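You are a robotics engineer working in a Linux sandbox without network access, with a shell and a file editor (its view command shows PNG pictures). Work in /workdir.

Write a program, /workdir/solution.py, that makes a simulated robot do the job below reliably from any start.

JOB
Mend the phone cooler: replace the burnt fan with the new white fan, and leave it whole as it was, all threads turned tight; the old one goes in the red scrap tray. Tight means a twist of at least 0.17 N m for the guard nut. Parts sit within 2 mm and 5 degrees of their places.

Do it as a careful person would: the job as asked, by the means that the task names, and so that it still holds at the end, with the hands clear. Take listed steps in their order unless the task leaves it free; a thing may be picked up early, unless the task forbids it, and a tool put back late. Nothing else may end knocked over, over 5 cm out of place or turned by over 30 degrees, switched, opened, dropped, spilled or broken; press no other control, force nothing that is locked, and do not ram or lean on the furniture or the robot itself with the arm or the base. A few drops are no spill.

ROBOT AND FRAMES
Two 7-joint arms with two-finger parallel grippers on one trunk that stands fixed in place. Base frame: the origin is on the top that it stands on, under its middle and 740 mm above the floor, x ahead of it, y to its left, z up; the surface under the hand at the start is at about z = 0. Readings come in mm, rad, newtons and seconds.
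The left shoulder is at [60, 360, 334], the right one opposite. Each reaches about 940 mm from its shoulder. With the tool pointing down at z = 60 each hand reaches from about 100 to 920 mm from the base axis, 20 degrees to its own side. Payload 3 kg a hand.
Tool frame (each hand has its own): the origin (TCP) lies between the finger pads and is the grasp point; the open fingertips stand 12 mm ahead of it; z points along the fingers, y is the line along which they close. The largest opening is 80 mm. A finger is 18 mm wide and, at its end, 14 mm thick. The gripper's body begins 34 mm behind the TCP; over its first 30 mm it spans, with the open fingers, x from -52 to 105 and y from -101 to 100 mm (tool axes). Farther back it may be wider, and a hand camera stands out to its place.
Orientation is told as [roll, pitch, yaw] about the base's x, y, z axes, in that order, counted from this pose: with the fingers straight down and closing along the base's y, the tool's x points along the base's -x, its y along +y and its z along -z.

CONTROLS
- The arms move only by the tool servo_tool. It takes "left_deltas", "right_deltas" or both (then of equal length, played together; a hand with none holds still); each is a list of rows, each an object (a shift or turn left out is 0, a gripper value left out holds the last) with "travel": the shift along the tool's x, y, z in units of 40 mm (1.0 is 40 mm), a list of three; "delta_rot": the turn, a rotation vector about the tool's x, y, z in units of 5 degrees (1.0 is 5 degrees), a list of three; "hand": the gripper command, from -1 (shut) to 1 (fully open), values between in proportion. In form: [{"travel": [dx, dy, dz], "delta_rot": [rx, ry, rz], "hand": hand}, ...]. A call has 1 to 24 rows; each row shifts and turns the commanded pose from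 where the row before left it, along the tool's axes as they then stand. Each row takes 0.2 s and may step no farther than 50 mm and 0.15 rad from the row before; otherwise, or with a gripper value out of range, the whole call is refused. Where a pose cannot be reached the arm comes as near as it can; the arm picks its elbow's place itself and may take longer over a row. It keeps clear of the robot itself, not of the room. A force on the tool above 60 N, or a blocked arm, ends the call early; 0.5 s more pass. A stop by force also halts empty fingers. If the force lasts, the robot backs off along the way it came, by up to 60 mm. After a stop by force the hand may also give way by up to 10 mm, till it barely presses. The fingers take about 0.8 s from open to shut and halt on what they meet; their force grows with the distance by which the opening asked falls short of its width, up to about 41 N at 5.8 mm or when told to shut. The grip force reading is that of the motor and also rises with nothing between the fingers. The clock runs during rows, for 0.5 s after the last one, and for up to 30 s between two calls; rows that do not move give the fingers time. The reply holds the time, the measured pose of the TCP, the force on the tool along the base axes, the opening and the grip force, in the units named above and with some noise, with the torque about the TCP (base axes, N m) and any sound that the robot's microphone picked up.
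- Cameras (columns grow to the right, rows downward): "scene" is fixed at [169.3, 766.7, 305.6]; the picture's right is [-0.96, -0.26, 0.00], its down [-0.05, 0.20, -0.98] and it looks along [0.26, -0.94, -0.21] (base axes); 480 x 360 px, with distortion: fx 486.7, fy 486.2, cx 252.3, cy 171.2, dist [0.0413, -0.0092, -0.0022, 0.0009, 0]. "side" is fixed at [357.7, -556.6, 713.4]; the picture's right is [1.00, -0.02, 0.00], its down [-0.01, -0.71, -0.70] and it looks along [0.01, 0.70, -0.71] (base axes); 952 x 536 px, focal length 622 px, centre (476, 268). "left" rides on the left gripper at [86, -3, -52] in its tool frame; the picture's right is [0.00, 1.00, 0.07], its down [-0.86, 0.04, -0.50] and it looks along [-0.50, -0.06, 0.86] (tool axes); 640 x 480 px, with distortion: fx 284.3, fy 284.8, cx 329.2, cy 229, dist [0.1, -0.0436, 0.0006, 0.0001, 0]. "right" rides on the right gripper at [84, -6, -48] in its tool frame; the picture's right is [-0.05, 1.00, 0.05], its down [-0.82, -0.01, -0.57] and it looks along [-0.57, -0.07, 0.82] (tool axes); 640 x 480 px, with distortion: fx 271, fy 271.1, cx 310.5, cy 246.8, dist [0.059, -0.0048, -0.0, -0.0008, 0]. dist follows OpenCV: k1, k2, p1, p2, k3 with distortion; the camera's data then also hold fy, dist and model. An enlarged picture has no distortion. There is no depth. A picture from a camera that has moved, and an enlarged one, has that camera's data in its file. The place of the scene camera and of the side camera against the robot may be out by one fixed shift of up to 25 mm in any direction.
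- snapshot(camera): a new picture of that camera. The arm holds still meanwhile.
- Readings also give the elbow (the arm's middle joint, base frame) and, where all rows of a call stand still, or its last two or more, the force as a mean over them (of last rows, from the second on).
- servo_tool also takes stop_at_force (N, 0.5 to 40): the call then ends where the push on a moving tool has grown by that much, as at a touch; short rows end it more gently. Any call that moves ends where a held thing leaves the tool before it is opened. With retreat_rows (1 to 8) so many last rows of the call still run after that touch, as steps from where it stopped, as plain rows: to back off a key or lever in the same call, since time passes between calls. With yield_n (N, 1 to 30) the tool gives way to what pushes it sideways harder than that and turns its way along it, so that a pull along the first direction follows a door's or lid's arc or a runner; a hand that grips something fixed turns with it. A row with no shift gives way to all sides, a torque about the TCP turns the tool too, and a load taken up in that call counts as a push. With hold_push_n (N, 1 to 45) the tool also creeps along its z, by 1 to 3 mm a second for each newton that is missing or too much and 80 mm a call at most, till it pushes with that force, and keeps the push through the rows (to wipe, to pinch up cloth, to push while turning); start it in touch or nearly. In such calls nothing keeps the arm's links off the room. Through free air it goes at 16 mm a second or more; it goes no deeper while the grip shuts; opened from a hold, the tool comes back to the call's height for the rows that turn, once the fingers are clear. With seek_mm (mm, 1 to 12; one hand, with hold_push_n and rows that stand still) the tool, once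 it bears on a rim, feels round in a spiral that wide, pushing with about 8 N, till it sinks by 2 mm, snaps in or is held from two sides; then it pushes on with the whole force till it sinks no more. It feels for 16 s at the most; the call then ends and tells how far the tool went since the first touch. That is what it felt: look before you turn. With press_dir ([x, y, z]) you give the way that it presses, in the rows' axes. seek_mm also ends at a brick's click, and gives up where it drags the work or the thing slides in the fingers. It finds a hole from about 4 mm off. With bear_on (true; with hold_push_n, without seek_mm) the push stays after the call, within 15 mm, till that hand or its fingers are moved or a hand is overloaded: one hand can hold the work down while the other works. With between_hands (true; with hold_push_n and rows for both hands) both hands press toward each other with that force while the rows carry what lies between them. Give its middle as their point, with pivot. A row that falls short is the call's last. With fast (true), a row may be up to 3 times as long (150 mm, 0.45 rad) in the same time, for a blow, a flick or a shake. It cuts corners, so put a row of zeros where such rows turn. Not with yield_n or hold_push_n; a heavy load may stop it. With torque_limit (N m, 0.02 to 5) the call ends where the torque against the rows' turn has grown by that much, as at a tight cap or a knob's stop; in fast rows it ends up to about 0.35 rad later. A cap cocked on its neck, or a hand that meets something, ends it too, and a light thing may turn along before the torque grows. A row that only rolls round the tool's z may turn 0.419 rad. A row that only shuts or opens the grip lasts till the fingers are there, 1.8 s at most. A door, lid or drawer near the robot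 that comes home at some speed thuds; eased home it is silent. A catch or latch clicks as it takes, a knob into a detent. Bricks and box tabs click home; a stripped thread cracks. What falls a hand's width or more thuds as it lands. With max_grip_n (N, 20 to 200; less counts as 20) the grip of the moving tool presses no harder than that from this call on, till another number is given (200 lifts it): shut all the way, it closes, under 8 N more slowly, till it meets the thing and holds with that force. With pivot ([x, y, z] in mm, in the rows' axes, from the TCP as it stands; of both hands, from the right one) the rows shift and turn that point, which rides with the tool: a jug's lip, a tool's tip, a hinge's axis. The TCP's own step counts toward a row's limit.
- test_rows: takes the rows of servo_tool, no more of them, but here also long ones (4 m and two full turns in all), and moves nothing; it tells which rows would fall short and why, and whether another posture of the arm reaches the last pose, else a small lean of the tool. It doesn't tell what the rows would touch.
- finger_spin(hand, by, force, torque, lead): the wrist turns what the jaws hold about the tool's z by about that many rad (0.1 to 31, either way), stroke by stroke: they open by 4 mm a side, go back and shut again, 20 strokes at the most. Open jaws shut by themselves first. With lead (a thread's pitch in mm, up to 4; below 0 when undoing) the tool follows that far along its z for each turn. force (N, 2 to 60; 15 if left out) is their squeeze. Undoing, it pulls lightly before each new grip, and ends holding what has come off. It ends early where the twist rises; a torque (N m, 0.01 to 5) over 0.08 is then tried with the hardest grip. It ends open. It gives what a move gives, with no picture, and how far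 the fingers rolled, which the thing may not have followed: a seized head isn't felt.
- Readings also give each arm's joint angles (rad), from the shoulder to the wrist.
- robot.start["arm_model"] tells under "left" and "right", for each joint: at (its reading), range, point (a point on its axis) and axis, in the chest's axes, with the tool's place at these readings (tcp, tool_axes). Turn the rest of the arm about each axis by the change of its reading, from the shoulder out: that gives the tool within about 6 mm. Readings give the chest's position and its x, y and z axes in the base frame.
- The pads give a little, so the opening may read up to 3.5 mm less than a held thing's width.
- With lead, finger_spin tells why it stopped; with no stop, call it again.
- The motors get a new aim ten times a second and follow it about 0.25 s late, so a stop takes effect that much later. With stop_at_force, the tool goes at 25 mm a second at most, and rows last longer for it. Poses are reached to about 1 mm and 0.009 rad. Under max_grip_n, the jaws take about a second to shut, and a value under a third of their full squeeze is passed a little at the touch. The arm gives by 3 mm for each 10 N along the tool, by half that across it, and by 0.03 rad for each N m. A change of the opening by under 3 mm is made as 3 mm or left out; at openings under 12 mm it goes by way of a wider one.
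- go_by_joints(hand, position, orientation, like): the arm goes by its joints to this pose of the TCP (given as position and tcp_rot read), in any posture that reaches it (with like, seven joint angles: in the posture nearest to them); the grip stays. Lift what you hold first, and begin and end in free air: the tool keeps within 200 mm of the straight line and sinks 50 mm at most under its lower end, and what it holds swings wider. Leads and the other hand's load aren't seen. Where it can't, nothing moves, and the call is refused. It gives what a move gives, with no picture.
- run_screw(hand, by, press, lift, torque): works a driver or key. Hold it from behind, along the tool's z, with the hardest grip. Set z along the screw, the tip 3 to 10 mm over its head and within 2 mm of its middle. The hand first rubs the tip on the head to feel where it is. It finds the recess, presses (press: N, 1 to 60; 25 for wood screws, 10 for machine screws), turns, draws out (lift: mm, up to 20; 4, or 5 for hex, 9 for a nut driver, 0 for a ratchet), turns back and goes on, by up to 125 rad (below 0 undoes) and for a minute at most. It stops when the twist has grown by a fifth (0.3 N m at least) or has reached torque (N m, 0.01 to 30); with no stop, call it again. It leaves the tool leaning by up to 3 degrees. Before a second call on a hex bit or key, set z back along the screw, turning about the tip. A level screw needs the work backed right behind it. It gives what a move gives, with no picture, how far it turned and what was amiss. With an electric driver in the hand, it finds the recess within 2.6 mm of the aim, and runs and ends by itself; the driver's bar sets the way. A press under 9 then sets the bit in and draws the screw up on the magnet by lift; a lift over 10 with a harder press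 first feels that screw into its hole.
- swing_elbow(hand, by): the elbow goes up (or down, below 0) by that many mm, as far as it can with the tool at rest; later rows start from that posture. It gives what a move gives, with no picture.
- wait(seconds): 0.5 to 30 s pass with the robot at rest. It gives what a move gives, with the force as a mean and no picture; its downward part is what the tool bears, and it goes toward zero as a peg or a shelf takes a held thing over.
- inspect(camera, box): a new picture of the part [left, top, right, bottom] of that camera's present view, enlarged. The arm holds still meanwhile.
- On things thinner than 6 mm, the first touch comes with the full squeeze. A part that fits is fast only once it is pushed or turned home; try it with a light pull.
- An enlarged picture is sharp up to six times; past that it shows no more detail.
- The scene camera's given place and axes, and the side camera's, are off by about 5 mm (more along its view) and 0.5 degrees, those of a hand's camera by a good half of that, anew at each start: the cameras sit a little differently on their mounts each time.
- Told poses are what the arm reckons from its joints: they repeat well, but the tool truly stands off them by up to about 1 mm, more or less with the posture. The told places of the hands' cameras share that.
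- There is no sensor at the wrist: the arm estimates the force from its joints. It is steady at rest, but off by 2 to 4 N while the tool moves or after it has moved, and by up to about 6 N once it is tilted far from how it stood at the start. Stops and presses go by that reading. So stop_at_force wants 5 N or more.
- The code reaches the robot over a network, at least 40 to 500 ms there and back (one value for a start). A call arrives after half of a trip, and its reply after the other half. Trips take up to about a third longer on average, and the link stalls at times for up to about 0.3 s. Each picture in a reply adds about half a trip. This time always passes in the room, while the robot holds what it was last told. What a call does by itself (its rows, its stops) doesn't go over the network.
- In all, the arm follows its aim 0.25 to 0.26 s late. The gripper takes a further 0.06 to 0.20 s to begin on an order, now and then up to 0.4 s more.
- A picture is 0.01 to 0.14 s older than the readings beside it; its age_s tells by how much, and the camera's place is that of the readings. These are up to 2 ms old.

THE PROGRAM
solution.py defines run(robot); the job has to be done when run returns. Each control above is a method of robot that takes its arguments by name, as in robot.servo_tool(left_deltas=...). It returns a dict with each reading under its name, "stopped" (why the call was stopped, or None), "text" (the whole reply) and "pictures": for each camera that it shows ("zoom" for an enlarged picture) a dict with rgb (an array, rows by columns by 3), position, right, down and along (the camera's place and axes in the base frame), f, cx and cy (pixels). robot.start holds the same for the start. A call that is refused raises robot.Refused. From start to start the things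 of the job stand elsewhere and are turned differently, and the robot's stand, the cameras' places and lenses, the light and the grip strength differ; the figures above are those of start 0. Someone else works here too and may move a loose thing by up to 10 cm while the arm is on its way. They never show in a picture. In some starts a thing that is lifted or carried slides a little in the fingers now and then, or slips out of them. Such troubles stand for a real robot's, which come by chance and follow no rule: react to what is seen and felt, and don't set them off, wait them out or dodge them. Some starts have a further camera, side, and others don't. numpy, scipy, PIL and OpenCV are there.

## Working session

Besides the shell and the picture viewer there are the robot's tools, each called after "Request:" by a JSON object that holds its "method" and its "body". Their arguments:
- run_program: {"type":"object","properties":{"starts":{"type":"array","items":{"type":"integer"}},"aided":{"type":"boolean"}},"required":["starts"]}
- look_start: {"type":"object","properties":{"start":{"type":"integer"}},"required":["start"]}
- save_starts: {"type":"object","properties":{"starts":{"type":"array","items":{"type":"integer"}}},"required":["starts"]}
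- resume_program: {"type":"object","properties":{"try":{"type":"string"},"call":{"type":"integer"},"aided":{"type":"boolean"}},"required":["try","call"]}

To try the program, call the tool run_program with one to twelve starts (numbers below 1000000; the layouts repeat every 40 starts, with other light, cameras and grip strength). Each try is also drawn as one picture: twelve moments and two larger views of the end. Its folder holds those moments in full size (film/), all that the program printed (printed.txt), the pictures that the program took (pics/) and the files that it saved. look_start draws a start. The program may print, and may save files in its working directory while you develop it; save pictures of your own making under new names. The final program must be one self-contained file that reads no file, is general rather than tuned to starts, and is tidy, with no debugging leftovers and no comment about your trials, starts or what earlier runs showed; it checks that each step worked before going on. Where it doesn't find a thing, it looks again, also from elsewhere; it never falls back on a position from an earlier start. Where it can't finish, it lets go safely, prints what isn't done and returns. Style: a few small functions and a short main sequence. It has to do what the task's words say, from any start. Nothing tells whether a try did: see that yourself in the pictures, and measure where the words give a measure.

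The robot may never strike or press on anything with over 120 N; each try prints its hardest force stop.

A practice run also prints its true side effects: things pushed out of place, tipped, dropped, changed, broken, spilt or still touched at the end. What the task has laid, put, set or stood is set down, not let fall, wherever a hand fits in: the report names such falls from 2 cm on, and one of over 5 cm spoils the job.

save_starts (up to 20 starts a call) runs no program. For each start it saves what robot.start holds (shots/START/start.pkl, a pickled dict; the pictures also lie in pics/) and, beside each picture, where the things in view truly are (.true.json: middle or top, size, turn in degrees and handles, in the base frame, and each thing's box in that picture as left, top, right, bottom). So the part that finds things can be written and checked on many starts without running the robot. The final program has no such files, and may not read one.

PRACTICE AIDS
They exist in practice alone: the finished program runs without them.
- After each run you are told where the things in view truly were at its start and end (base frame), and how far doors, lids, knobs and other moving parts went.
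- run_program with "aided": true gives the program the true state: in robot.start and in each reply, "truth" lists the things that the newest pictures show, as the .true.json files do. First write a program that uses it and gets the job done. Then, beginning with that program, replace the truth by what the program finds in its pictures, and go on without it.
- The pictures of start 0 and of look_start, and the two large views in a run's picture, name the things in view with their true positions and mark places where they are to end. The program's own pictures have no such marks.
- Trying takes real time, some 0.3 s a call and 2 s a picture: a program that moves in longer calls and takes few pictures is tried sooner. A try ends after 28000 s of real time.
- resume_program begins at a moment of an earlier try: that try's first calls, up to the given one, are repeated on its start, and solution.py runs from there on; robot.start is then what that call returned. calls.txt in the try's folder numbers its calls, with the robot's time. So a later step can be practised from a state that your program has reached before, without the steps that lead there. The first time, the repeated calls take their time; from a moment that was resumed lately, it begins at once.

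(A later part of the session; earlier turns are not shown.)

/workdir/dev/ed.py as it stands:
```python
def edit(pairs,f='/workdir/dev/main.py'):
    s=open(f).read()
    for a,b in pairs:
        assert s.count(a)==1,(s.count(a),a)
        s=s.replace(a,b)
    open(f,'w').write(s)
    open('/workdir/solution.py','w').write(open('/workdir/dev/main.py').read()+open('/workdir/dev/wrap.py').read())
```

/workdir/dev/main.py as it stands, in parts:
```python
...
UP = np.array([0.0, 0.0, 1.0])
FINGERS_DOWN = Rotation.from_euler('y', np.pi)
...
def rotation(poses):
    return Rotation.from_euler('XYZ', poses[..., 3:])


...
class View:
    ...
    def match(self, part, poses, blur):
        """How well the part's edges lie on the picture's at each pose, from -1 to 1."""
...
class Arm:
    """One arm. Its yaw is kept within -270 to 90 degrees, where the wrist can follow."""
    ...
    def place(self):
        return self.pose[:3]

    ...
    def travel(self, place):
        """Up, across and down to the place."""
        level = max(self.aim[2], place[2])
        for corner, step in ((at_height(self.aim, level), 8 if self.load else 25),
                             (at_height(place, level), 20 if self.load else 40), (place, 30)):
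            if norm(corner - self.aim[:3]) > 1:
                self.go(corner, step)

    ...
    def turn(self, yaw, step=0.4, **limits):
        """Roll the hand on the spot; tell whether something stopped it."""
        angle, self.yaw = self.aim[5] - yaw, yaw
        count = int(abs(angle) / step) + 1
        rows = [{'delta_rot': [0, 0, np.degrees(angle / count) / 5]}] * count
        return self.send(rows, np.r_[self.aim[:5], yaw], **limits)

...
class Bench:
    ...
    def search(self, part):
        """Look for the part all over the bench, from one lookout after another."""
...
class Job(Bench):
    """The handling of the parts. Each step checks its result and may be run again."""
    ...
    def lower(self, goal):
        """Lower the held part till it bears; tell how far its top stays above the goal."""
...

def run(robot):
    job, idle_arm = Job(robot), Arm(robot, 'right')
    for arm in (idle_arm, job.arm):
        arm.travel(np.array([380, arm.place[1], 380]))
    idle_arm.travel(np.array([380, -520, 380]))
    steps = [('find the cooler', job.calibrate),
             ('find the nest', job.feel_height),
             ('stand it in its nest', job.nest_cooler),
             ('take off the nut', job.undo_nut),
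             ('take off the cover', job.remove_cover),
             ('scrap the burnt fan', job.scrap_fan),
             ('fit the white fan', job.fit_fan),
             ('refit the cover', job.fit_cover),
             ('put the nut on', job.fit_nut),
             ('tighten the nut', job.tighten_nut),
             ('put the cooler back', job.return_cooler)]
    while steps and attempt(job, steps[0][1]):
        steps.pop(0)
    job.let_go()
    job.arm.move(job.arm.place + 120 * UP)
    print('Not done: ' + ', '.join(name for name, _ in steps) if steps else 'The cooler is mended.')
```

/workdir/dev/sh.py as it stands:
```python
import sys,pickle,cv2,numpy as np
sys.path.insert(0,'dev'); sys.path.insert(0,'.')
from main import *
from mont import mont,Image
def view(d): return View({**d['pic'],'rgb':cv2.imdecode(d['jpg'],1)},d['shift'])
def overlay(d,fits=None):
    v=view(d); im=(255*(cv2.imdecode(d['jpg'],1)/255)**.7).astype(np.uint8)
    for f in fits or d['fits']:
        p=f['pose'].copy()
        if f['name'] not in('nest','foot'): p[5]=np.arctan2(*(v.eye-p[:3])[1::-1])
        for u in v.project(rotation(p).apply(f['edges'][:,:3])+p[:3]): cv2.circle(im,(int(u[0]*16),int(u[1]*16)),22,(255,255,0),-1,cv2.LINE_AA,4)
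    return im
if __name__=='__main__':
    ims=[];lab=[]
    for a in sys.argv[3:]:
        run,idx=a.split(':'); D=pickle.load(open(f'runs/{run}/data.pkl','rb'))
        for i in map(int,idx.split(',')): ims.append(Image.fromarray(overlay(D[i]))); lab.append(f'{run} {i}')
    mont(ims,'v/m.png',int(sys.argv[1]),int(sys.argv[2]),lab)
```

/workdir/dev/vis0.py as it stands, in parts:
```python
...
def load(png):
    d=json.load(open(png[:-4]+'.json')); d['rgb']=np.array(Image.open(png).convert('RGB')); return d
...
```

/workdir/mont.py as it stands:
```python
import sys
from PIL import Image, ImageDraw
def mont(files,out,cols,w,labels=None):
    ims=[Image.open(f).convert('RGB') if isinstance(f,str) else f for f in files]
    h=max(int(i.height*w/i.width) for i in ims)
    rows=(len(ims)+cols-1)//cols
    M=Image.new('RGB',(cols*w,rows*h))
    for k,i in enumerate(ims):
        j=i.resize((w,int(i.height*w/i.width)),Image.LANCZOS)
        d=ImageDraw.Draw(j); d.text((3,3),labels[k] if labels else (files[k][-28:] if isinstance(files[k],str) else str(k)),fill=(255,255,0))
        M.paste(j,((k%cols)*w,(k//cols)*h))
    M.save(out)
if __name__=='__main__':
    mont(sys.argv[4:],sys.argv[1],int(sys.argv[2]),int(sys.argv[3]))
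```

```bash
cd /workdir && ./lg 025_start2 "STEP undo_nut" 70 170 | tail -45
```

```text
 [38] cover [350.4 -1.6 47.2] [0.1 0.5 0. ] sc 0.30 rel [ 0.6 0.2 -22.2] err [ 0.4 -0.6 -0.8] tt0
 [39] nut [ 327.6 -127.4 72.4] [-0.1 0.2 0. ] sc 0.56 rel [-0.3 0.2 -3.2] err [-0.4 0.6 -0.6] tt0
 t203.6 [ 328.8 -128.3 67.9] yaw -0 off [ 0.5 -0.1 39.3] op 24.3 F8 row 6 FORCE 
 -> True mat 7.1 u 1.048 shift [-1. 3.4 -0.3] tray [418. 253. 0.] {'sinkh': ([329, -127, 22.0], -94, 0), 'shroudf': ([329, -127, 26.0], -96, 0), 'guardf': ([329, -128, 42
STEP remove_cover t 206.3
 [40] cover [358.7 1.1 55.4] [-5. 17.4 0. ] sc 0.14 rel [ 8.7 2.9 -37. ] err [ 29.7 129.1 9.4] tt0
 [42] cover [ 329. -127.6 48.4] [-0. -0.1 0. ] sc 0.63 rel [ 28.8 -187.6 -281.8] err [-0. 0.4 2.4] tt0
 [43] cover [ 329.2 -127.9 45.8] [-0.2 -0. 0. ] sc 0.50 rel [ -1.1 1.8 -45.9] err [ 0.2 0.1 -0.2] tt0
 t229.9 [ 329.2 -128.3 39.9] yaw -0 off [-0. -0.3 -0.3] op 60.8 
 [44] cover [371.8 124.4 92.9] [-0.2 0.2 0. ] sc 0.36 rel [-0.6 0.2 5.6] err [-0.2 0.4 -1.1] tt0
 t242.8 [373.1 123.6 39.7] yaw -0 off [ 0.5 -0.2 -0.2] op 60.8 F8 row 24 FORCE 
 [45] burnt fan [338.6 -3. 40. ] [ 5.3 16.2 0. ] sc 0.12 rel [-11.3 -1.5 -51.8] err [ -34.4 -127. 5. ] tt0
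 [47] burnt fan [391.7 128. 31.9] [-1.3 15.5 0. ] sc 0.18 rel [ 91. 68. -298.2] err [18.7 4. -3.1] tt0
 [48] burnt fan [342.4 111.1 109.9] [-0.1 -0.1 0. ] sc 0.35 rel [ 41.7 51.1 -220.2] err [-30.6 -12.9 74.9] tt0
 [49] burnt fan [369.6 123.6 37.3] [ 2.2 11.1 0. ] sc 0.16 rel [ -6.2 0.1 -54.4] err [-3.4 -0.4 2.3] tt0
 [51] burnt fan [390.8 127.3 33.4] [-3.9 18.3 0. ] sc 0.21 rel [ 90.8 67.5 -296.3] err [17.8 3.3 -1.6] tt0
 [52] burnt fan [344.1 111.8 108.3] [-3.4 2.8 0. ] sc 0.31 rel [ 44.1 52. -221.4] err [-28.9 -12.2 73.3] tt0
 [53] burnt fan [372.1 125.7 47.3] [ 8.7 -4. 0. ] sc 0.20 rel [ -6.2 -3.8 -44.8] err [-0.9 1.7 12.3] tt0
 [55] burnt fan [381.5 124.1 52.2] [-4.3 17.9 0. ] sc 0.20 rel [ 81.5 63.6 -277.5] err [ 8.5 0.1 17.2] tt0
 [56] burnt fan [342.6 111. 109.8] [-0.2 -0.2 0. ] sc 0.34 rel [ 42.5 50.5 -219.9] err [-30.4 -13. 74.8] tt0
 [57] burnt fan [376.5 131.4 25.1] [10.9 -3.8 0. ] sc 0.16 rel [ -1.8 1. -67.6] err [ 3.5 7.4 -9.9] tt0
 [59] burnt fan [376.1 123.5 58.6] [-5.7 13. 0. ] sc 0.21 rel [ 76.3 63.6 -271.9] err [ 3.1 -0.5 23.6] tt0
 [60] burnt fan [347.3 112.1 103.8] [1.6 4.7 0. ] sc 0.30 rel [ 47.5 52.2 -226.7] err [-25.7 -11.9 68.8] tt0
 [61] burnt fan [371.7 127.8 28.8] [-0.5 0.7 0. ] sc 0.16 rel [ -6.3 -1.5 -63.2] err [-1.3 3.8 -6.2] tt0
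 TROUBLE the burnt fan cannot be made out
 [62] cover [373.4 123.7 45.8] [-0.2 -0.1 0. ] sc 0.53 rel [ -0.2 -0.3 -46.3] err [ 0.4 -0.3 -0.2] tt0
 t323.1 [373.4 123.8 39.9] yaw -0 off [ 0. 0.1 -0.3] op 60.8 
 [63] cover [253.4 -98.8 93.4] [-0.3 0.1 0. ] sc 0.37 rel [-0.4 0.2 5.8] err [ 0.4 0.2 -0.6] tt0
 t336.8 [ 253.6 -100.1 39.8] yaw -0 off [-0.8 0.1 12. ] op 60.6 F8 row 3 FORCE 
 [64] burnt fan [336.6 -2.4 42.1] [ 2. 15.4 0. ] sc 0.13 rel [-13.1 -0.5 -50.1] err [82.6 96.6 7.1] tt0
 [66] burnt fan [ 249.7 -110.7 36. ] [7.9 1.3 0. ] sc 0.21 rel [ -50.6 -170.6 -293.9] err [ -4.3 -11.7 1. ] tt0
 [67] burnt fan [451.1 219.2 4.9] [16.5 -4.5 0. ] sc 0.13 rel [ 150.8 159.3 -325. ] err [197.1 318.2 -30.1] tt0
 [68] burnt fan [378.1 232.8 20.6] [-10.2 -11.8 0. ] sc 0.12 rel [ 77.8 172.9 -309.3] err [124.1 331.8 -14.4] tt0
 [69] burnt fan [458.2 281.1 7.5] [-13.8 4.3 0. ] sc 0.09 rel [ 157.9 221.2 -322.4] err [204.2 380.1 -27.5] tt0
 [71] burnt fan [ 253.2 -101.4 87.7] [-2.8 8.5 0. ] sc 0.38 rel [ -76.5 8.5 -211.9] err [-0.8 -2.4 52.7] tt0
 [72] burnt fan [ 246.8 -103.9 37.3] [-8.9 2.7 0. ] sc 0.16 rel [ -7.6 -2.6 -54.7] err [-7.2 -4.9 2.3] tt0
 [74] burnt fan [253. -91.4 72.9] [1. 3.5 0. ] sc 0.21 rel [ -47. -150.7 -257.1] err [-1. 7.6 37.9] tt0
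 [75] burnt fan [462.1 224.1 -10.7] [12.5 -3.9 0. ] sc 0.13 rel [ 162.1 164.8 -340.7] err [208.1 323.1 -45.7] tt0
 [76] burnt fan [380.2 234.5 16.5] [-7.6 -4.4 0. ] sc 0.11 rel [ 80.2 175.2 -313.5] err [126.2 333.5 -18.5] tt0
 [77] burnt fan [422.2 326.4 -2.5] [-13.6 8.7 0. ] sc 0.12 rel [ 122.2 267.1 -332.5] err [168.2 425.4 -37.5] tt0
 [79] burnt fan [ 254.7 -100.7 29.9] [-2.3 1.3 0. ] sc 0.38 rel [ -75.1 9. -270.2] err [ 0.7 -1.7 -5.1] tt0
 [80] burnt fan [257.3 -92. 29. ] [-4.1 0.2 0. ] sc 0.14 rel [ 2.8 7.4 -63.2] err [ 3.3 7. -6. ] tt0
 [82] burnt fan [256.7 -91.5 64.4] [-14.5 5.9 0. ] sc 0.22 rel [ -43.6 -151.2 -265.3] err [ 2.7 7.5 29.4] tt0
 [83] burnt fan [382. 236.6 14.4] [-0.5 -8.4 0. ] sc 0.12 rel [ 81.7 176.9 -315.3] err [128. 335.6 -20.6] tt0
 [84] burnt fan [465. 225.8 -15.6] [13.1 -6.3 0. ] sc 0.13 rel [ 164.7 166.1 -345.3] err [211. 324.8 -50.6] tt0
```

```bash
cd /workdir && ./lg 025_start2 "STEP undo_nut" 27 170; python dev/sh.py 3 520 025_start2:37,38,39 025_start1:52,54 025_start13:47; tail -5 runs/025_start13/printed.txt; grep -c head runs/025_start13/log.txt; python - <<'E'
import pickle
d=pickle.load(open('shots/13/start.pkl','rb')); print(d['text']); print(d['pictures'].keys())
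E
```

```text
STEP undo_nut t 103.1
 [23] nut [349.8 -2.1 60.1] [-0.2 -0.6 0. ] sc 0.64 rel [ 0.2 -0.7 -32.3] err [-0.2 -0.1 0.1] tt0
 [24] cover [350.3 -1.7 45.9] [-0.3 -0. 0. ] sc 0.61 rel [ 0.7 -0.3 -46.5] err [ 0.3 0.3 -0.1] tt0
 [25] foot [350.3 -1.7 45.9] [-0.3 -0. 86. ] sc 0.16 rel [ 0.7 -0.3 -46.5] 
 [26] nut [349.9 -2.1 60.1] [-0.3 -0.4 0. ] sc 0.65 rel [ 0.3 -0.7 -32.3] err [-0.1 -0.1 0.1] tt0
 t115.0 [350.5 -2.5 62.6] yaw -180 off [ 0.5 -0.4 -0.1] op 24.2 
 [27] nut [350.1 -2.3 60.3] [-0.3 -0.1 0. ] sc 0.56 rel [-0.2 0.1 -2.8] err [ 0.1 -0.3 -0.7] tt0
 t123.7 [349.9 -1.8 62.7] yaw -180 off [-0.2 0.3 -0.2] op 24.2 
 [28] nut [349.5 -1.7 61. ] [-0.2 0.2 0. ] sc 0.55 rel [-0.9 0.2 -2.4] err [-0.5 0.3 -0. ] tt0
 t132.1 [349.5 -2.1 62.9] yaw -180 off [-0.6 -0.1 -0.5] op 24.3 
 [29] nut [348.9 -1.8 61.6] [-0.4 0.1 0. ] sc 0.56 rel [-1.3 0.1 -1.8] err [-0.1 0.2 -0.4] tt0
 t140.6 [349.9 -2.2 64.7] yaw -180 off [-0.1 -0.2 0.7] op 24.2 
 [30] nut [349.9 -1.9 61.9] [-0.2 -0. 0. ] sc 0.56 rel [-0.2 0.1 -3.1] err [-0.1 0.1 -0.1] tt0
 t149.3 [350.1 -2. 64.4] yaw -180 off [ 0.1 0. -0. ] op 24.3 
 [31] nut [349.2 -2. 62.5] [-0.4 0. 0. ] sc 0.55 rel [-1.1 -0.1 -2.6] err [-0.8 0. -0.5] tt0
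 t157.8 [349.8 -2.1 64.5] yaw -180 off [-0.2 -0.1 -0.4] op 24.3 
 [32] nut [349.2 -1.9 63.1] [-0.4 0.2 0. ] sc 0.57 rel [-0.9 0.1 -2. ] err [-0.8 0.1 0.1] tt0
 t166.5 [349.9 -2.2 65. ] yaw -180 off [-0.1 -0.1 -0.6] op 24.3 
 [33] nut [349.4 -1.6 63.7] [-0.4 0. 0. ] sc 0.56 rel [-1. 0.4 -2. ] err [-0.6 0.4 -0.3] tt0
 [34] cover [350. -1.5 47.9] [-0. 0.7 0. ] sc 0.29 rel [ -0.3 0.2 -20.4] err [-0. 0.5 -1.1] tt0
 t178.7 [349.8 -2. 66.1] yaw -180 off [-0.2 0. -0.1] op 24.3 
 [35] nut [349.7 -1.5 64.3] [-0.3 0.2 0. ] sc 0.56 rel [-0.5 -0. -2.3] err [-0.3 0.5 0.3] tt0
 [36] cover [350.3 -1.5 48.2] [0.1 0.4 0. ] sc 0.30 rel [ 0.3 0.4 -21. ] err [ 0.3 0.5 -0.8] tt0
 t191.1 [350.2 -2. 67.3] yaw -180 off [0.3 0. 0.5] op 24.3 
 [37] nut [349.5 -1.5 64.8] [-0.3 0.2 0. ] sc 0.56 rel [-0.7 0.3 -3.1] err [-0.5 0.5 -0.2] tt0
 [38] cover [350.4 -1.6 47.2] [0.1 0.5 0. ] sc 0.30 rel [ 0.6 0.2 -22.2] err [ 0.4 -0.6 -0.8] tt0
 [39] nut [ 327.6 -127.4 72.4] [-0.1 0.2 0. ] sc 0.56 rel [-0.3 0.2 -3.2] err [-0.4 0.6 -0.6] tt0
Trouble: missed the white fan
Trouble: missed the white fan
Trouble: missed the white fan
Not done: fit the white fan, refit the cover, put the nut on, tighten the nut, put the cooler back
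233
t: 0.0
left_position: [626.0, 236.2, 258.3]
left_tcp_rot: [0.0, 0.0, 0.002]
left_ft_force: [0.0, 0.0, 0.0]
left_ft_torque: [0.0, 0.0, 0.0]
left_opening: 80.0
left_gripper_force: 0.1
left_joint angles: [0.14, 0.173, 0.08, 2.046, -0.017, 0.923, 0.229]
left_elbow: [193.0, 335.0, 631.1]
right_position: [483.1, -283.5, 279.2]
right_tcp_rot: [-0.002, 0.0, 0.002]
right_ft_force: [0.0, 0.0, 0.0]
right_ft_torque: [0.0, 0.01, 0.02]
right_opening: 80.0
right_gripper_force: 0.2
right_joint angles: [0.096, -0.288, 0.082, 2.529, 0.028, 0.899, 0.155]
right_elbow: [49.0, -354.0, 659.9]
chest position: [-0.0, 0.0, 333.9]
chest axes: [[1.0, 0.0002, 0.0], [-0.0002, 1.0, 0.0], [0.0, 0.0, 1.0]]
head pan, tilt: [-0.239, 1.014]
dict_keys(['scene', 'right', 'left', 'side'])
```

View /workdir/v/m.png

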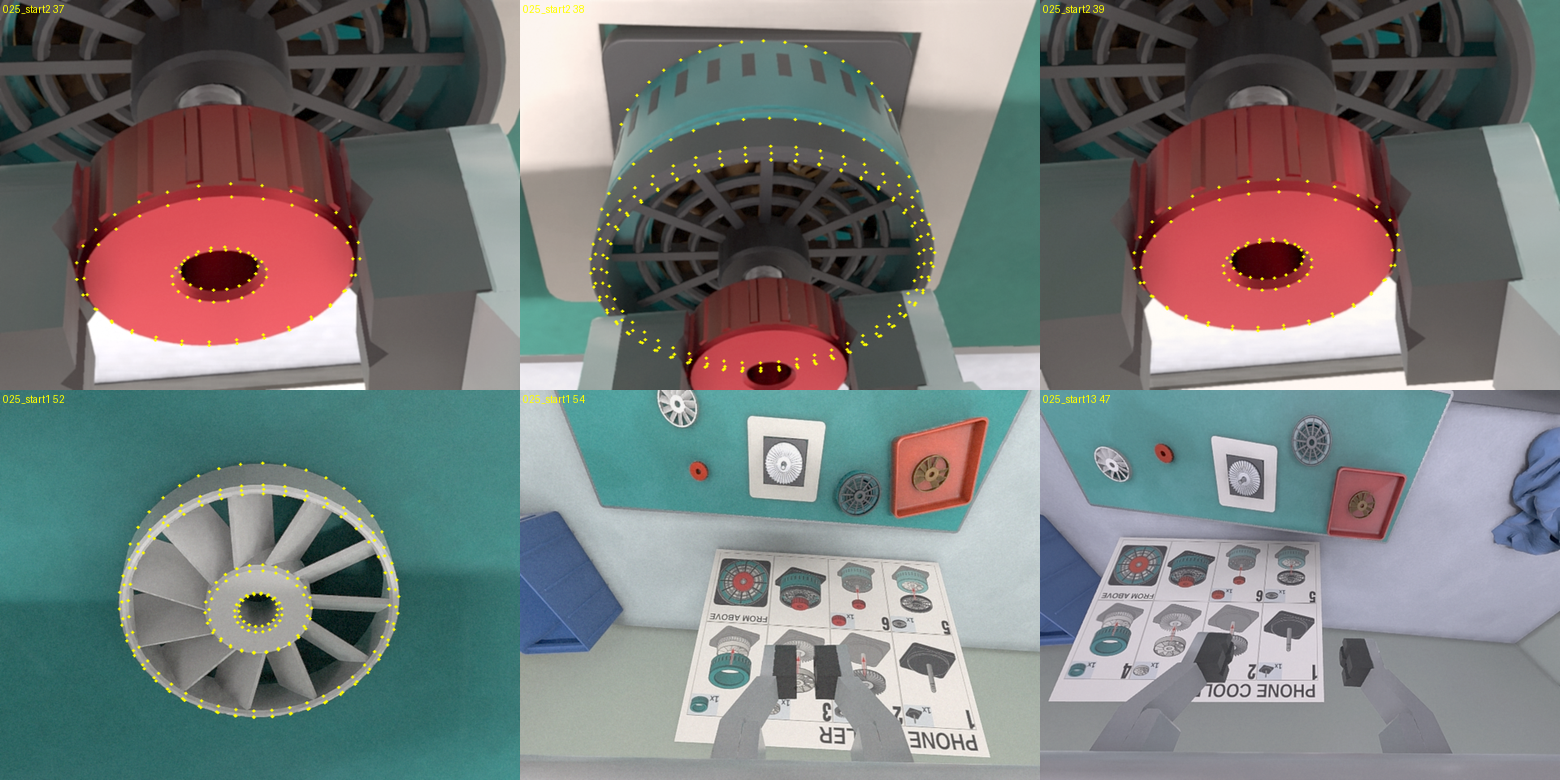

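```bash
cd /workdir && cat > dev/stats.py <<'E'
import re,sys,glob,numpy as np,collections
S=collections.defaultdict(list)
for pat in sys.argv[1:]:
  for f in glob.glob(f'runs/{pat}*/log.txt'):
    for l in open(f):
        m=re.match(r'\s+\[(\d+)\] ([a-z ]+) \[(.*?)\] \[(.*?)\] sc (\S+) rel \[(.*?)\]( err \[(.*?)\])?',l)
        if not m: continue
        rel=np.array(m[6].split(),float); err=np.array(m[8].split(),float) if m[8] else np.zeros(3)
        kind='far' if rel[2]<-150 else 'held' if (rel[2]>-12 and np.hypot(*rel[:2])<10) else 'near' if rel[2]>-30 else 'hover'
        S[m[2],kind,'true' if np.hypot(*err[:2])<4 and abs(err[2])<(15 if kind=='far' else 8) else 'FALSE'].append(float(m[5]))
for k in sorted(S): print(k,len(S[k]),np.percentile(S[k],[0,5,50,95,100]).round(2))
E
python dev/stats.py 020 024 025
```

```text
('burnt fan', 'far', 'FALSE') 40 [0.09 0.09 0.2  0.35 0.38]
('burnt fan', 'far', 'true') 2 [0.33 0.33 0.36 0.38 0.38]
('burnt fan', 'held', 'true') 8 [0.46 0.47 0.5  0.53 0.53]
('burnt fan', 'hover', 'FALSE') 13 [0.1  0.11 0.15 0.18 0.2 ]
('burnt fan', 'hover', 'true') 26 [0.16 0.23 0.49 0.57 0.57]
('cover', 'far', 'FALSE') 6 [0.34 0.4  0.62 0.64 0.64]
('cover', 'far', 'true') 6 [0.45 0.46 0.57 0.64 0.64]
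('cover', 'held', 'true') 17 [0.36 0.37 0.53 0.57 0.58]
('cover', 'hover', 'FALSE') 34 [0.1  0.16 0.6  0.62 0.63]
('cover', 'hover', 'true') 83 [0.47 0.5  0.6  0.64 0.65]
('cover', 'near', 'FALSE') 1 [0.07 0.07 0.07 0.07 0.07]
('cover', 'near', 'true') 43 [0.27 0.29 0.32 0.58 0.61]
('foot', 'hover', 'true') 28 [0.11 0.11 0.16 0.25 0.26]
('heat sink', 'hover', 'true') 14 [0.32 0.32 0.4  0.54 0.57]
('nest', 'far', 'true') 9 [0.61 0.62 0.71 0.86 0.86]
('nest', 'hover', 'true') 11 [0.47 0.5  0.56 0.84 0.84]
('nut', 'held', 'true') 200 [0.5  0.51 0.55 0.58 0.59]
('nut', 'hover', 'true') 46 [0.56 0.59 0.62 0.64 0.67]
('nut', 'near', 'true') 5 [0.63 0.63 0.65 0.67 0.67]
('white fan', 'far', 'FALSE') 10 [0.27 0.27 0.28 0.37 0.43]
('white fan', 'far', 'true') 7 [0.56 0.56 0.6  0.6  0.6 ]
('white fan', 'held', 'true') 6 [0.41 0.42 0.45 0.47 0.47]
('white fan', 'hover', 'FALSE') 14 [0.07 0.11 0.15 0.3  0.33]
('white fan', 'hover', 'true') 32 [0.37 0.4  0.44 0.6  0.6 ]
```

```bash
cd /workdir && python - <<'E'
s=open('dev/main.py').read()
s+='''

def run(robot):
    job, idle_arm = Job(robot), Arm(robot, 'right')
    for arm in (idle_arm, job.arm):
        arm.travel(np.array([380, arm.place[1], 380]))
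    idle_arm.travel(np.array([380, -520, 380]))
    a=job.arm
    a.travel(np.array([290,0,200.]));a.travel(np.array([290,0,100.]))
    out=open('log.txt','w')
    for yaw in (0,-np.pi/2,-np.pi):
        a.turn(yaw)
        R=(rotation(a.pose)*FINGERS_DOWN).inv()
        print('yaw',yaw,file=out)
        for x in (110,140,170,200,230):
            line=''
            for y in (-400,-320,-240,-160,-100,-50,0,50,100,160,240,320):
                d1=np.array([0,y,0.]);d2=np.array([x-290,0,0.]);d3=np.array([0,0,-80.])
                r=robot.test_rows(left_deltas=[{'travel':(R.apply(d)/40).tolist()} for d in (d1,d2,d3)])
                t=r['text'] if isinstance(r,dict) else str(r)
                if (x,y) in((110,0),(230,160),(110,-400)): print('   ',x,y,t[:300].replace('\\n',' | '),file=out)
                line+=' X' if 'short' in t and 'no row' not in t.lower() else ' .'
            print(x,line,file=out)
'''
open('solution.py','w').write(s)
E
```

```text
(no output)
```

Request:
{"method": "run_program", "body": {"starts": [1], "aided": true}}

```text
start 1: the program ran to its end; ended at 69 s after 191 calls; force stops 0; side effects: none; picture: runs/026_start1/film.png
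truly, at the start (base frame, mm): heat sink middle [257.0, 40.0, 25.0], turned -95.0 degrees; white fan middle [238.0, -175.0, 16.0], turned 85.0 degrees; fan shroud middle [257.0, 40.0, 29.0], turned -95.0 degrees; fan guard middle [257.0, 40.0, 46.0], turned -95.0 degrees; guard nut middle [257.0, 40.0, 56.0], turned -95.0 degrees; burnt fan middle [257.0, 40.0, 34.0], turned -95.0 degrees; red scrap tray top [272.0, 250.0, 15.0], turned -79.0 degrees; phone cooler leaflet middle [513.0, 107.0, 131.0], turned -95.0 degrees; red scrap tray middle [272.0, 250.0, 25.0], turned -79.0 degrees; parts bin middle [443.0, -417.0, 56.0], turned -86.0 degrees; cooler foot middle [257.0, 40.0, 35.0], turned -95.0 degrees; repair pallet middle [225.0, 43.0, 8.0], turned -95.0 degrees
truly, at the end (base frame, mm): heat sink middle [257.0, 40.0, 25.0], turned -95.0 degrees; white fan middle [238.0, -175.0, 16.0], turned 85.0 degrees; fan shroud middle [257.0, 40.0, 29.0], turned -95.0 degrees; fan guard middle [257.0, 40.0, 46.0], turned -95.0 degrees; guard nut middle [257.0, 40.0, 56.0], turned -95.0 degrees; burnt fan middle [257.0, 40.0, 34.0], turned -95.0 degrees; red scrap tray top [272.0, 250.0, 15.0], turned -79.0 degrees; cooler foot middle [257.0, 40.0, 35.0], turned -95.0 degrees; repair pallet middle [225.0, 43.0, 8.0], turned -95.0 degrees; phone cooler leaflet middle [513.0, 107.0, 131.0], turned -95.0 degrees; red scrap tray middle [272.0, 250.0, 25.0], turned -79.0 degrees; parts bin middle [460.0, -602.0, 56.0], turned -95.0 degrees; parts bin middle [443.0, -417.0, 56.0], turned -86.0 degrees
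```

```bash
cd /workdir && cat runs/026_start1/log.txt
```

```text
yaw 0
    110 -400 left hand would fall short: row 2, 3 (row 2: the arm would meet the other arm; short by 142.0 mm and 0.0 rad; no clear posture reaches the last pose from here)
    110 0 left hand would fall short: row 3 (row 3: the arm would meet the robot's body; short by 80.0 mm and 0.0 rad; no clear posture reaches the last pose from here; it does with the tool turned by [-0.367, 0.367, 0.0] rad about the base axes)
110  X X X . . . X . X X X X
140  X X X . . . X . . X X X
170  X X X . . . . . X X X X
200  X X . . . . . . . X X X
    230 160 every row is in reach
230  X X . . . . . . . . X X
yaw -1.5707963267948966
    110 -400 left hand would fall short: row 2, 3 (row 2: the arm would meet the robot's body; short by 143.0 mm and 0.0 rad; no clear posture reaches the last pose from here)
    110 0 left hand would fall short: row 3 (row 3: the arm would meet the robot's body; short by 78.0 mm and 0.0 rad; no clear posture reaches the last pose from here; it does with the tool turned by [0.0, 0.524, 0.0] rad about the base axes)
110  X X X . . . X . X X X X
140  X X X . . . . . . X X X
170  X X . . . . . . X X X X
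200  X X . . . . . . . X X X
    230 160 every row is in reach
230  X X . . . . . . . . X X
yaw -3.141592653589793
    110 -400 left hand would fall short: row 2, 3 (row 2: the arm would meet the other arm; short by 129.0 mm and 0.0 rad; no clear posture reaches the last pose from here)
    110 0 every row is in reach
110  X X X . . . . . X X X X
140  X X X . . . . . . X X X
170  X X X . . . . . X X X X
200  X X . . . . . . . X X X
    230 160 every row is in reach
230  X . . . . . . . . . X X
```

```bash
cd /workdir && python - <<'E'
import pickle,json,glob,numpy as np
d=pickle.load(open('shots/1/start.pkl','rb')); m=d['arm_model']['left']
print(m)
for s in range(40):
    T={}
    for f in glob.glob(f'shots/{s}/pics/*.true.json'):
        j=json.load(open(f)); j=j['things'] if isinstance(j,dict) else j
        for t in j:
            if 'centre' in t: T[t['name']]=t
    g=lambda n: np.array(T[n]['centre'][:2]).astype(int) if n in T else np.zeros(2,int)
    sh=np.array([60,360])
    print(s,'cooler',g('guard nut'),int(np.linalg.norm(g('guard nut')-sh)),'white',g('white fan'),'tray',g('red scrap tray'),int(np.linalg.norm(g('red scrap tray')-sh)),end=' | ' if s%2==0 else '\n')
E
./lg 025_start1 "STEP scrap_fan" 22 170
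```

```text
{'at': [-0.03438, -0.22619, 0.25395, 2.51066, 0.07505, 0.85172, 0.16284], 'range': [[-2.86234, 2.86234], [-1.72788, 1.72788], [-2.86234, 2.86234], [0.10472, 3.03687], [-2.86234, 2.86234], [-0.57596, 3.12414], [-3.64774, 2.07694]], 'point': [[60.0, 360.0, 0.0], [60.0, 360.0, 0.0], [-10.8, 357.6, 308.0], [67.7, 339.5, 325.9], [405.1, 277.4, 134.8], [405.1, 277.4, 134.8], [491.9, 263.1, 27.7]], 'axis': [[0.0, 0.0, -1.0], [-0.0344, 0.9994, 0.0], [0.2241, 0.0077, -0.9745], [0.2114, 0.9758, 0.0563], [-0.7422, 0.1228, 0.6589], [0.1632, 0.9866, 0.0], [0.0002, 0.0, 1.0]], 'slides': [False, False, False, False, False, False, False], 'tcp': [491.9, 263.1, -72.3], 'tool_axes': [[-1.0, 0.0011, 0.0002], [0.0011, 1.0, 0.0], [-0.0002, 0.0, -1.0]]}
0 cooler [355  72] 412 white [ 411 -216] tray [370 218] 340 | 1 cooler [257  40] 375 white [ 238 -175] tray [272 250] 238
2 cooler [369 161] 367 white [ 290 -269] tray [419 258] 373 | 3 cooler [328   1] 448 white [ 323 -188] tray [321 216] 298
4 cooler [338  -3] 457 white [ 356 -173] tray [331 196] 316 | 5 cooler [266 153] 292 white [ 291 -233] tray [298 255] 260
6 cooler [327   9] 441 white [ 347 -175] tray [325 191] 314 | 7 cooler [361 -22] 486 white [ 390 -176] tray [352 183] 341
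8 cooler [335   2] 451 white [ 359 -208] tray [356 187] 342 | 9 cooler [283 131] 319 white [ 296 -237] tray [340 256] 298
10 cooler [314 279] 266 white [ 412 -104] tray [338 410] 282 | 11 cooler [356  -3] 468 white [ 381 -188] tray [385 208] 358
12 cooler [341  49] 419 white [ 373 -158] tray [360 239] 323 | 13 cooler [277 -29] 445 white [ 275 -242] tray [305 178] 305
14 cooler [292 153] 310 white [321 -31] tray [286 353] 226 | 15 cooler [356 100] 393 white [359 -81] tray [376 349] 316
16 cooler [292 -22] 446 white [ 272 -213] tray [307 174] 309 | 17 cooler [326  46] 411 white [ 329 -156] tray [341 238] 306
18 cooler [370  54] 435 white [ 372 -137] tray [393 256] 348 | 19 cooler [343  24] 439 white [ 324 -169] tray [363 211] 337
20 cooler [326 -35] 476 white [ 312 -214] tray [335 163] 338 | 21 cooler [347 -20] 476 white [ 354 -233] tray [349 199] 330
22 cooler [357   4] 463 white [ 372 -168] tray [358 194] 341 | 23 cooler [328 -29] 472 white [ 317 -204] tray [361 168] 357
24 cooler [336  88] 387 white [ 364 -117] tray [326 305] 271 | 25 cooler [322   5] 441 white [ 354 -183] tray [309 212] 289
26 cooler [300  82] 367 white [299 -98] tray [321 301] 267 | 27 cooler [326 -16] 460 white [ 304 -194] tray [359 205] 336
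28 cooler [357 -64] 517 white [ 353 -260] tray [403 148] 403 | 29 cooler [335  92] 383 white [ 314 -125] tray [363 301] 308
30 cooler [345  11] 450 white [ 322 -210] tray [392 214] 362 | 31 cooler [268 -16] 429 white [ 268 -195] tray [305 202] 291
32 cooler [366  35] 446 white [ 364 -159] tray [379 245] 339 | 33 cooler [362   4] 466 white [ 389 -202] tray [348 217] 321
34 cooler [344  88] 393 white [ 349 -115] tray [372 264] 326 | 35 cooler [350 175] 343 white [ 340 -253] tray [402 278] 351
36 cooler [258  47] 370 white [ 262 -144] tray [283 262] 243 | 37 cooler [296  12] 420 white [ 303 -165] tray [324 218] 299
38 cooler [321  42] 411 white [ 332 -201] tray [316 240] 282 | 39 cooler [331  40] 419 white [ 322 -165] tray [363 242] 325
STEP scrap_fan t 297.6
 [44] burnt fan [256.6 39.3 37.7] [ 0.3 -0.1 0. ] sc 0.50 rel [ 0.6 0.1 -58.2] err [-0.4 -0.7 -0.3] tt0
 t318.2 [256.5 38.9 43.1] yaw -0 off [-0.1 -0.3 -0.3] op 48.1 
 t326.1 [285.7 252.9 79.1] yaw -0 off [11.8 0.5 -0. ] op 48.1 
 t327.1 [285.2 252.7 78.9] yaw -0 off [11.3 0.3 -0.2] op 48.1 
 [46] burnt fan [284.8 252.5 73.3] [ 0.4 -0.1 0. ] sc 0.50 rel [-0.4 -0.2 -5.6] err [-0.2 -0.5 -0.7] tt0
 t330.0 [284. 252.1 78.8] yaw -0 off [ 9.7 -0.5 -0.3] op 48.1 
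 t337.0 [276.5 251.2 29.4] yaw -0 off [ 2.2 -1.4 5.6] op 48.1 F8 row 3 FORCE 
 t340.1 [277.5 251.9 68.1] yaw -0 off [ 1.8 -0.4 -27.7] op 57.0 
 t341.0 [278. 251. 70.] yaw -0 off [ 2.1 -1.2 -25.8] op 57.0 
 t342.1 [279.5 250.1 71.3] yaw -0 off [ 3. -1.1 -24.5] op 57.0 
 t343.1 [279.6 250. 72.2] yaw -0 off [ 3.1 -1.2 -23.6] op 57.0 
 [47] burnt fan [276.3 251.8 23.8] [ 0.4 -0.3 0. ] sc 0.56 rel [ -3.4 1.8 -48.4] err [ 0.3 -0.2 -1.2] tt0
 -> True mat 10.8 u 1.045 shift [-1.2 0.2 2.6] tray [273.9 252.4 0. ] {'sinkh': ([257, 39, 25.0], -94, 0), 'shroudf': ([299, 148, 23.0], -94, 0), 'guardf': ([299, 148, 39
STEP fit_fan t 344.2
 t346.1 [281. 249.7 75.3] yaw -0 off [ 1.4 -1.2 -20.5] op 57.0 
 t348.1 [256.3 38.2 95.1] yaw -0 off [ 0.6 -1.3 -0.7] op 57.0 
 [48] heat sink [256.1 39.4 28.6] [0. 0. 0.] sc 0.53 rel [ -0.2 0.9 -66.4] err [-0.9 0.4 -0.4] tt0
 t353.5 [257.8 37.9 329.1] yaw -0 off [ 1.8 -1.2 -0.9] op 57.0 
 t354.7 [301.9 58.9 328.6] yaw -0 off [ 1.9 -1.1 -1.4] op 57.0 
 t355.7 [301.7 58.7 328.7] yaw -0 off [ 1.4 -1.1 -1.1] op 57.0 
 t359.0 [301.7 58.7 328.7] yaw -0 off [ 1.2 -1. -0.9] op 57.0 
```

```bash
cd /workdir && python - <<'E'
s=open('dev/main.py').read()
s+='''
import re
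def run(robot):
    job, idle_arm = Job(robot), Arm(robot, 'right')
    for arm in (idle_arm, job.arm):
        arm.travel(np.array([380, arm.place[1], 380]))
    idle_arm.travel(np.array([380, -520, 380]))
    a=job.arm
    a.travel(np.array([380,150,200.]));a.travel(np.array([380,150,100.]))
    out=open('log.txt','w')
    for yaw,lean in ((0,0),(-np.pi,0),(0,.1),(0,.2)):
        a.turn(yaw)
        R=(rotation(a.pose)*FINGERS_DOWN).inv()
        print('yaw',yaw,'lean',lean,file=out)
        for z in (20,50,80,100,130,200):
            line=''
            for ang in (10,0,-20,-40,-60):
                e=np.array([np.cos(np.radians(ang)),np.sin(np.radians(ang)),0])
                p=np.array([60,360,z])+e*350
                rv=np.cross(UP,e)*lean
                R2=(Rotation.from_rotvec(rv)*R.inv()).inv()
                r=robot.test_rows(left_deltas=[{'travel':(R.apply(p-a.place)/40).tolist(),'delta_rot':(np.degrees(R.apply(rv))/5).tolist()},{'travel':(R2.apply(-e*200)/40).tolist()}])
                t=r['text']; m=re.search(r'row \\d: (.*?); short by ([\\d.]+)',t)
                line+=f' | {m[1][-14:]} {150+float(m[2]):.0f}' if m else ' | ok'
            print(z,line,file=out)
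    a.turn(0);R=(rotation(a.pose)*FINGERS_DOWN).inv()
    for x in (150,200,250,300,350,400,450,500):
        p=np.array([x,-100,95])
        r=robot.test_rows(left_deltas=[{'travel':(R.apply(p-a.place)/40).tolist()},{'travel':(R.apply([0,-400,0])/40).tolist()}])
        t=r['text']; m=re.search(r'row \\d: (.*?); short by ([\\d.]+)',t)
        print(x,f'{m[1][-14:]} {-500+float(m[2]):.0f}' if m else 'ok',file=out)
'''
open('solution.py','w').write(s)
E
```

```text
(no output)
```

Request:
{"method": "run_program", "body": {"starts": [14], "aided": true}}

```text
start 14: the program ran to its end; ended at 74 s after 141 calls; force stops 0; side effects: none; picture: runs/027_start14/film.png
truly, at the start (base frame, mm): heat sink middle [292.0, 153.0, 14.0], turned -88.0 degrees; white fan middle [321.0, -31.0, 6.0], turned 5.0 degrees; fan shroud middle [292.0, 153.0, 18.0], turned -88.0 degrees; fan guard middle [292.0, 153.0, 33.0], turned -88.0 degrees; guard nut middle [292.0, 153.0, 44.0], turned -89.0 degrees; burnt fan middle [292.0, 153.0, 22.0], turned -88.0 degrees; red scrap tray top [286.0, 353.0, 5.0], turned 2.0 degrees; phone cooler leaflet middle [524.0, 262.0, 123.0], turned -81.0 degrees; red scrap tray middle [286.0, 353.0, 14.0], turned 2.0 degrees; cooler foot middle [292.0, 153.0, 23.0], turned -88.0 degrees
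truly, at the end (base frame, mm): heat sink middle [292.0, 153.0, 14.0], turned -88.0 degrees; white fan middle [321.0, -31.0, 6.0], turned 5.0 degrees; fan shroud middle [292.0, 153.0, 18.0], turned -88.0 degrees; fan guard middle [292.0, 153.0, 33.0], turned -88.0 degrees; guard nut middle [292.0, 153.0, 44.0], turned -89.0 degrees; burnt fan middle [292.0, 153.0, 22.0], turned -88.0 degrees; red scrap tray top [286.0, 353.0, 5.0], turned 2.0 degrees; cooler foot middle [292.0, 153.0, 23.0], turned -88.0 degrees; repair pallet middle [264.0, 152.0, -2.0], turned -88.0 degrees; phone cooler leaflet middle [524.0, 262.0, 123.0], turned -81.0 degrees; red scrap tray middle [286.0, 353.0, 14.0], turned 2.0 degrees; parts bin middle [545.0, -475.0, 57.0], turned -86.0 degrees
```

```bash
cd /workdir && cat runs/027_start14/log.txt
```

```text
yaw 0 lean 0
20  | e robot's body 209 | e robot's body 210 | e robot's body 209 | e robot's body 178 | e robot's body 195
50  | e robot's body 230 | e robot's body 230 | e robot's body 230 | e robot's body 230 |  the shoulder) 219
80  |  the shoulder) 249 |  the shoulder) 249 |  the shoulder) 249 |  the shoulder) 250 |  the shoulder) 251
100  |  the shoulder) 258 |  the shoulder) 257 |  the shoulder) 258 |  the shoulder) 258 |  the shoulder) 258
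130  |  the shoulder) 261 | e robot's body 264 |  the shoulder) 260 |  the shoulder) 264 |  the shoulder) 264
200  | e robot's body 259 | e robot's body 260 |  the shoulder) 248 |  the shoulder) 245 |  the shoulder) 245
yaw -3.141592653589793 lean 0
20  | e robot's body 156 | e robot's body 156 | e robot's body 159 | e robot's body 158 | e robot's body 194
50  | e robot's body 248 | e robot's body 247 | e robot's body 247 |  the shoulder) 237 |  the shoulder) 237
80  | e robot's body 288 | e robot's body 290 |  the shoulder) 257 |  the shoulder) 250 |  the shoulder) 250
100  | e robot's body 290 | e robot's body 299 |  the shoulder) 260 |  the shoulder) 258 |  the shoulder) 258
130  | e robot's body 290 | e robot's body 285 |  the shoulder) 262 |  the shoulder) 261 |  the shoulder) 261
200  | e robot's body 264 | e robot's body 264 | e robot's body 262 | e robot's body 262 | e robot's body 262
yaw 0 lean 0.1
20  | e robot's body 209 | e robot's body 205 | e robot's body 200 | e robot's body 170 | e robot's body 189
50  |  the shoulder) 217 |  the shoulder) 218 |  the shoulder) 219 |  the shoulder) 220 |  the shoulder) 221
80  |  the shoulder) 233 |  the shoulder) 234 |  the shoulder) 234 |  the shoulder) 235 |  the shoulder) 236
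100  |  the shoulder) 238 |  the shoulder) 239 |  the shoulder) 238 |  the shoulder) 242 |  the shoulder) 239
130  | e robot's body 242 | e robot's body 245 |  the shoulder) 244 |  the shoulder) 244 |  the shoulder) 239
200  | e robot's body 237 | e robot's body 238 |  the shoulder) 224 |  the shoulder) 221 |  the shoulder) 222
yaw 0 lean 0.2
20  | e robot's body 205 | e robot's body 206 | e robot's body 206 |  the shoulder) 181 | e robot's body 183
50  |  the shoulder) 205 |  the shoulder) 205 |  the shoulder) 205 |  the shoulder) 205 |  the shoulder) 211
80  |  the shoulder) 215 |  the shoulder) 217 |  the shoulder) 217 |  the shoulder) 217 |  the shoulder) 215
100  |  the shoulder) 220 |  the shoulder) 222 |  the shoulder) 220 |  the shoulder) 220 |  the shoulder) 218
130  | e robot's body 224 | e robot's body 228 |  the shoulder) 220 |  the shoulder) 219 |  the shoulder) 216
200  | e robot's body 219 | e robot's body 217 |  the shoulder) 200 |  the shoulder) 197 |  the shoulder) 197
150 e robot's body -185
200 e robot's body -251
250 e robot's body -297
300 m is stretched -410
350 m is stretched -392
400 m is stretched -372
450 m is stretched -346
500 m is stretched -316
```

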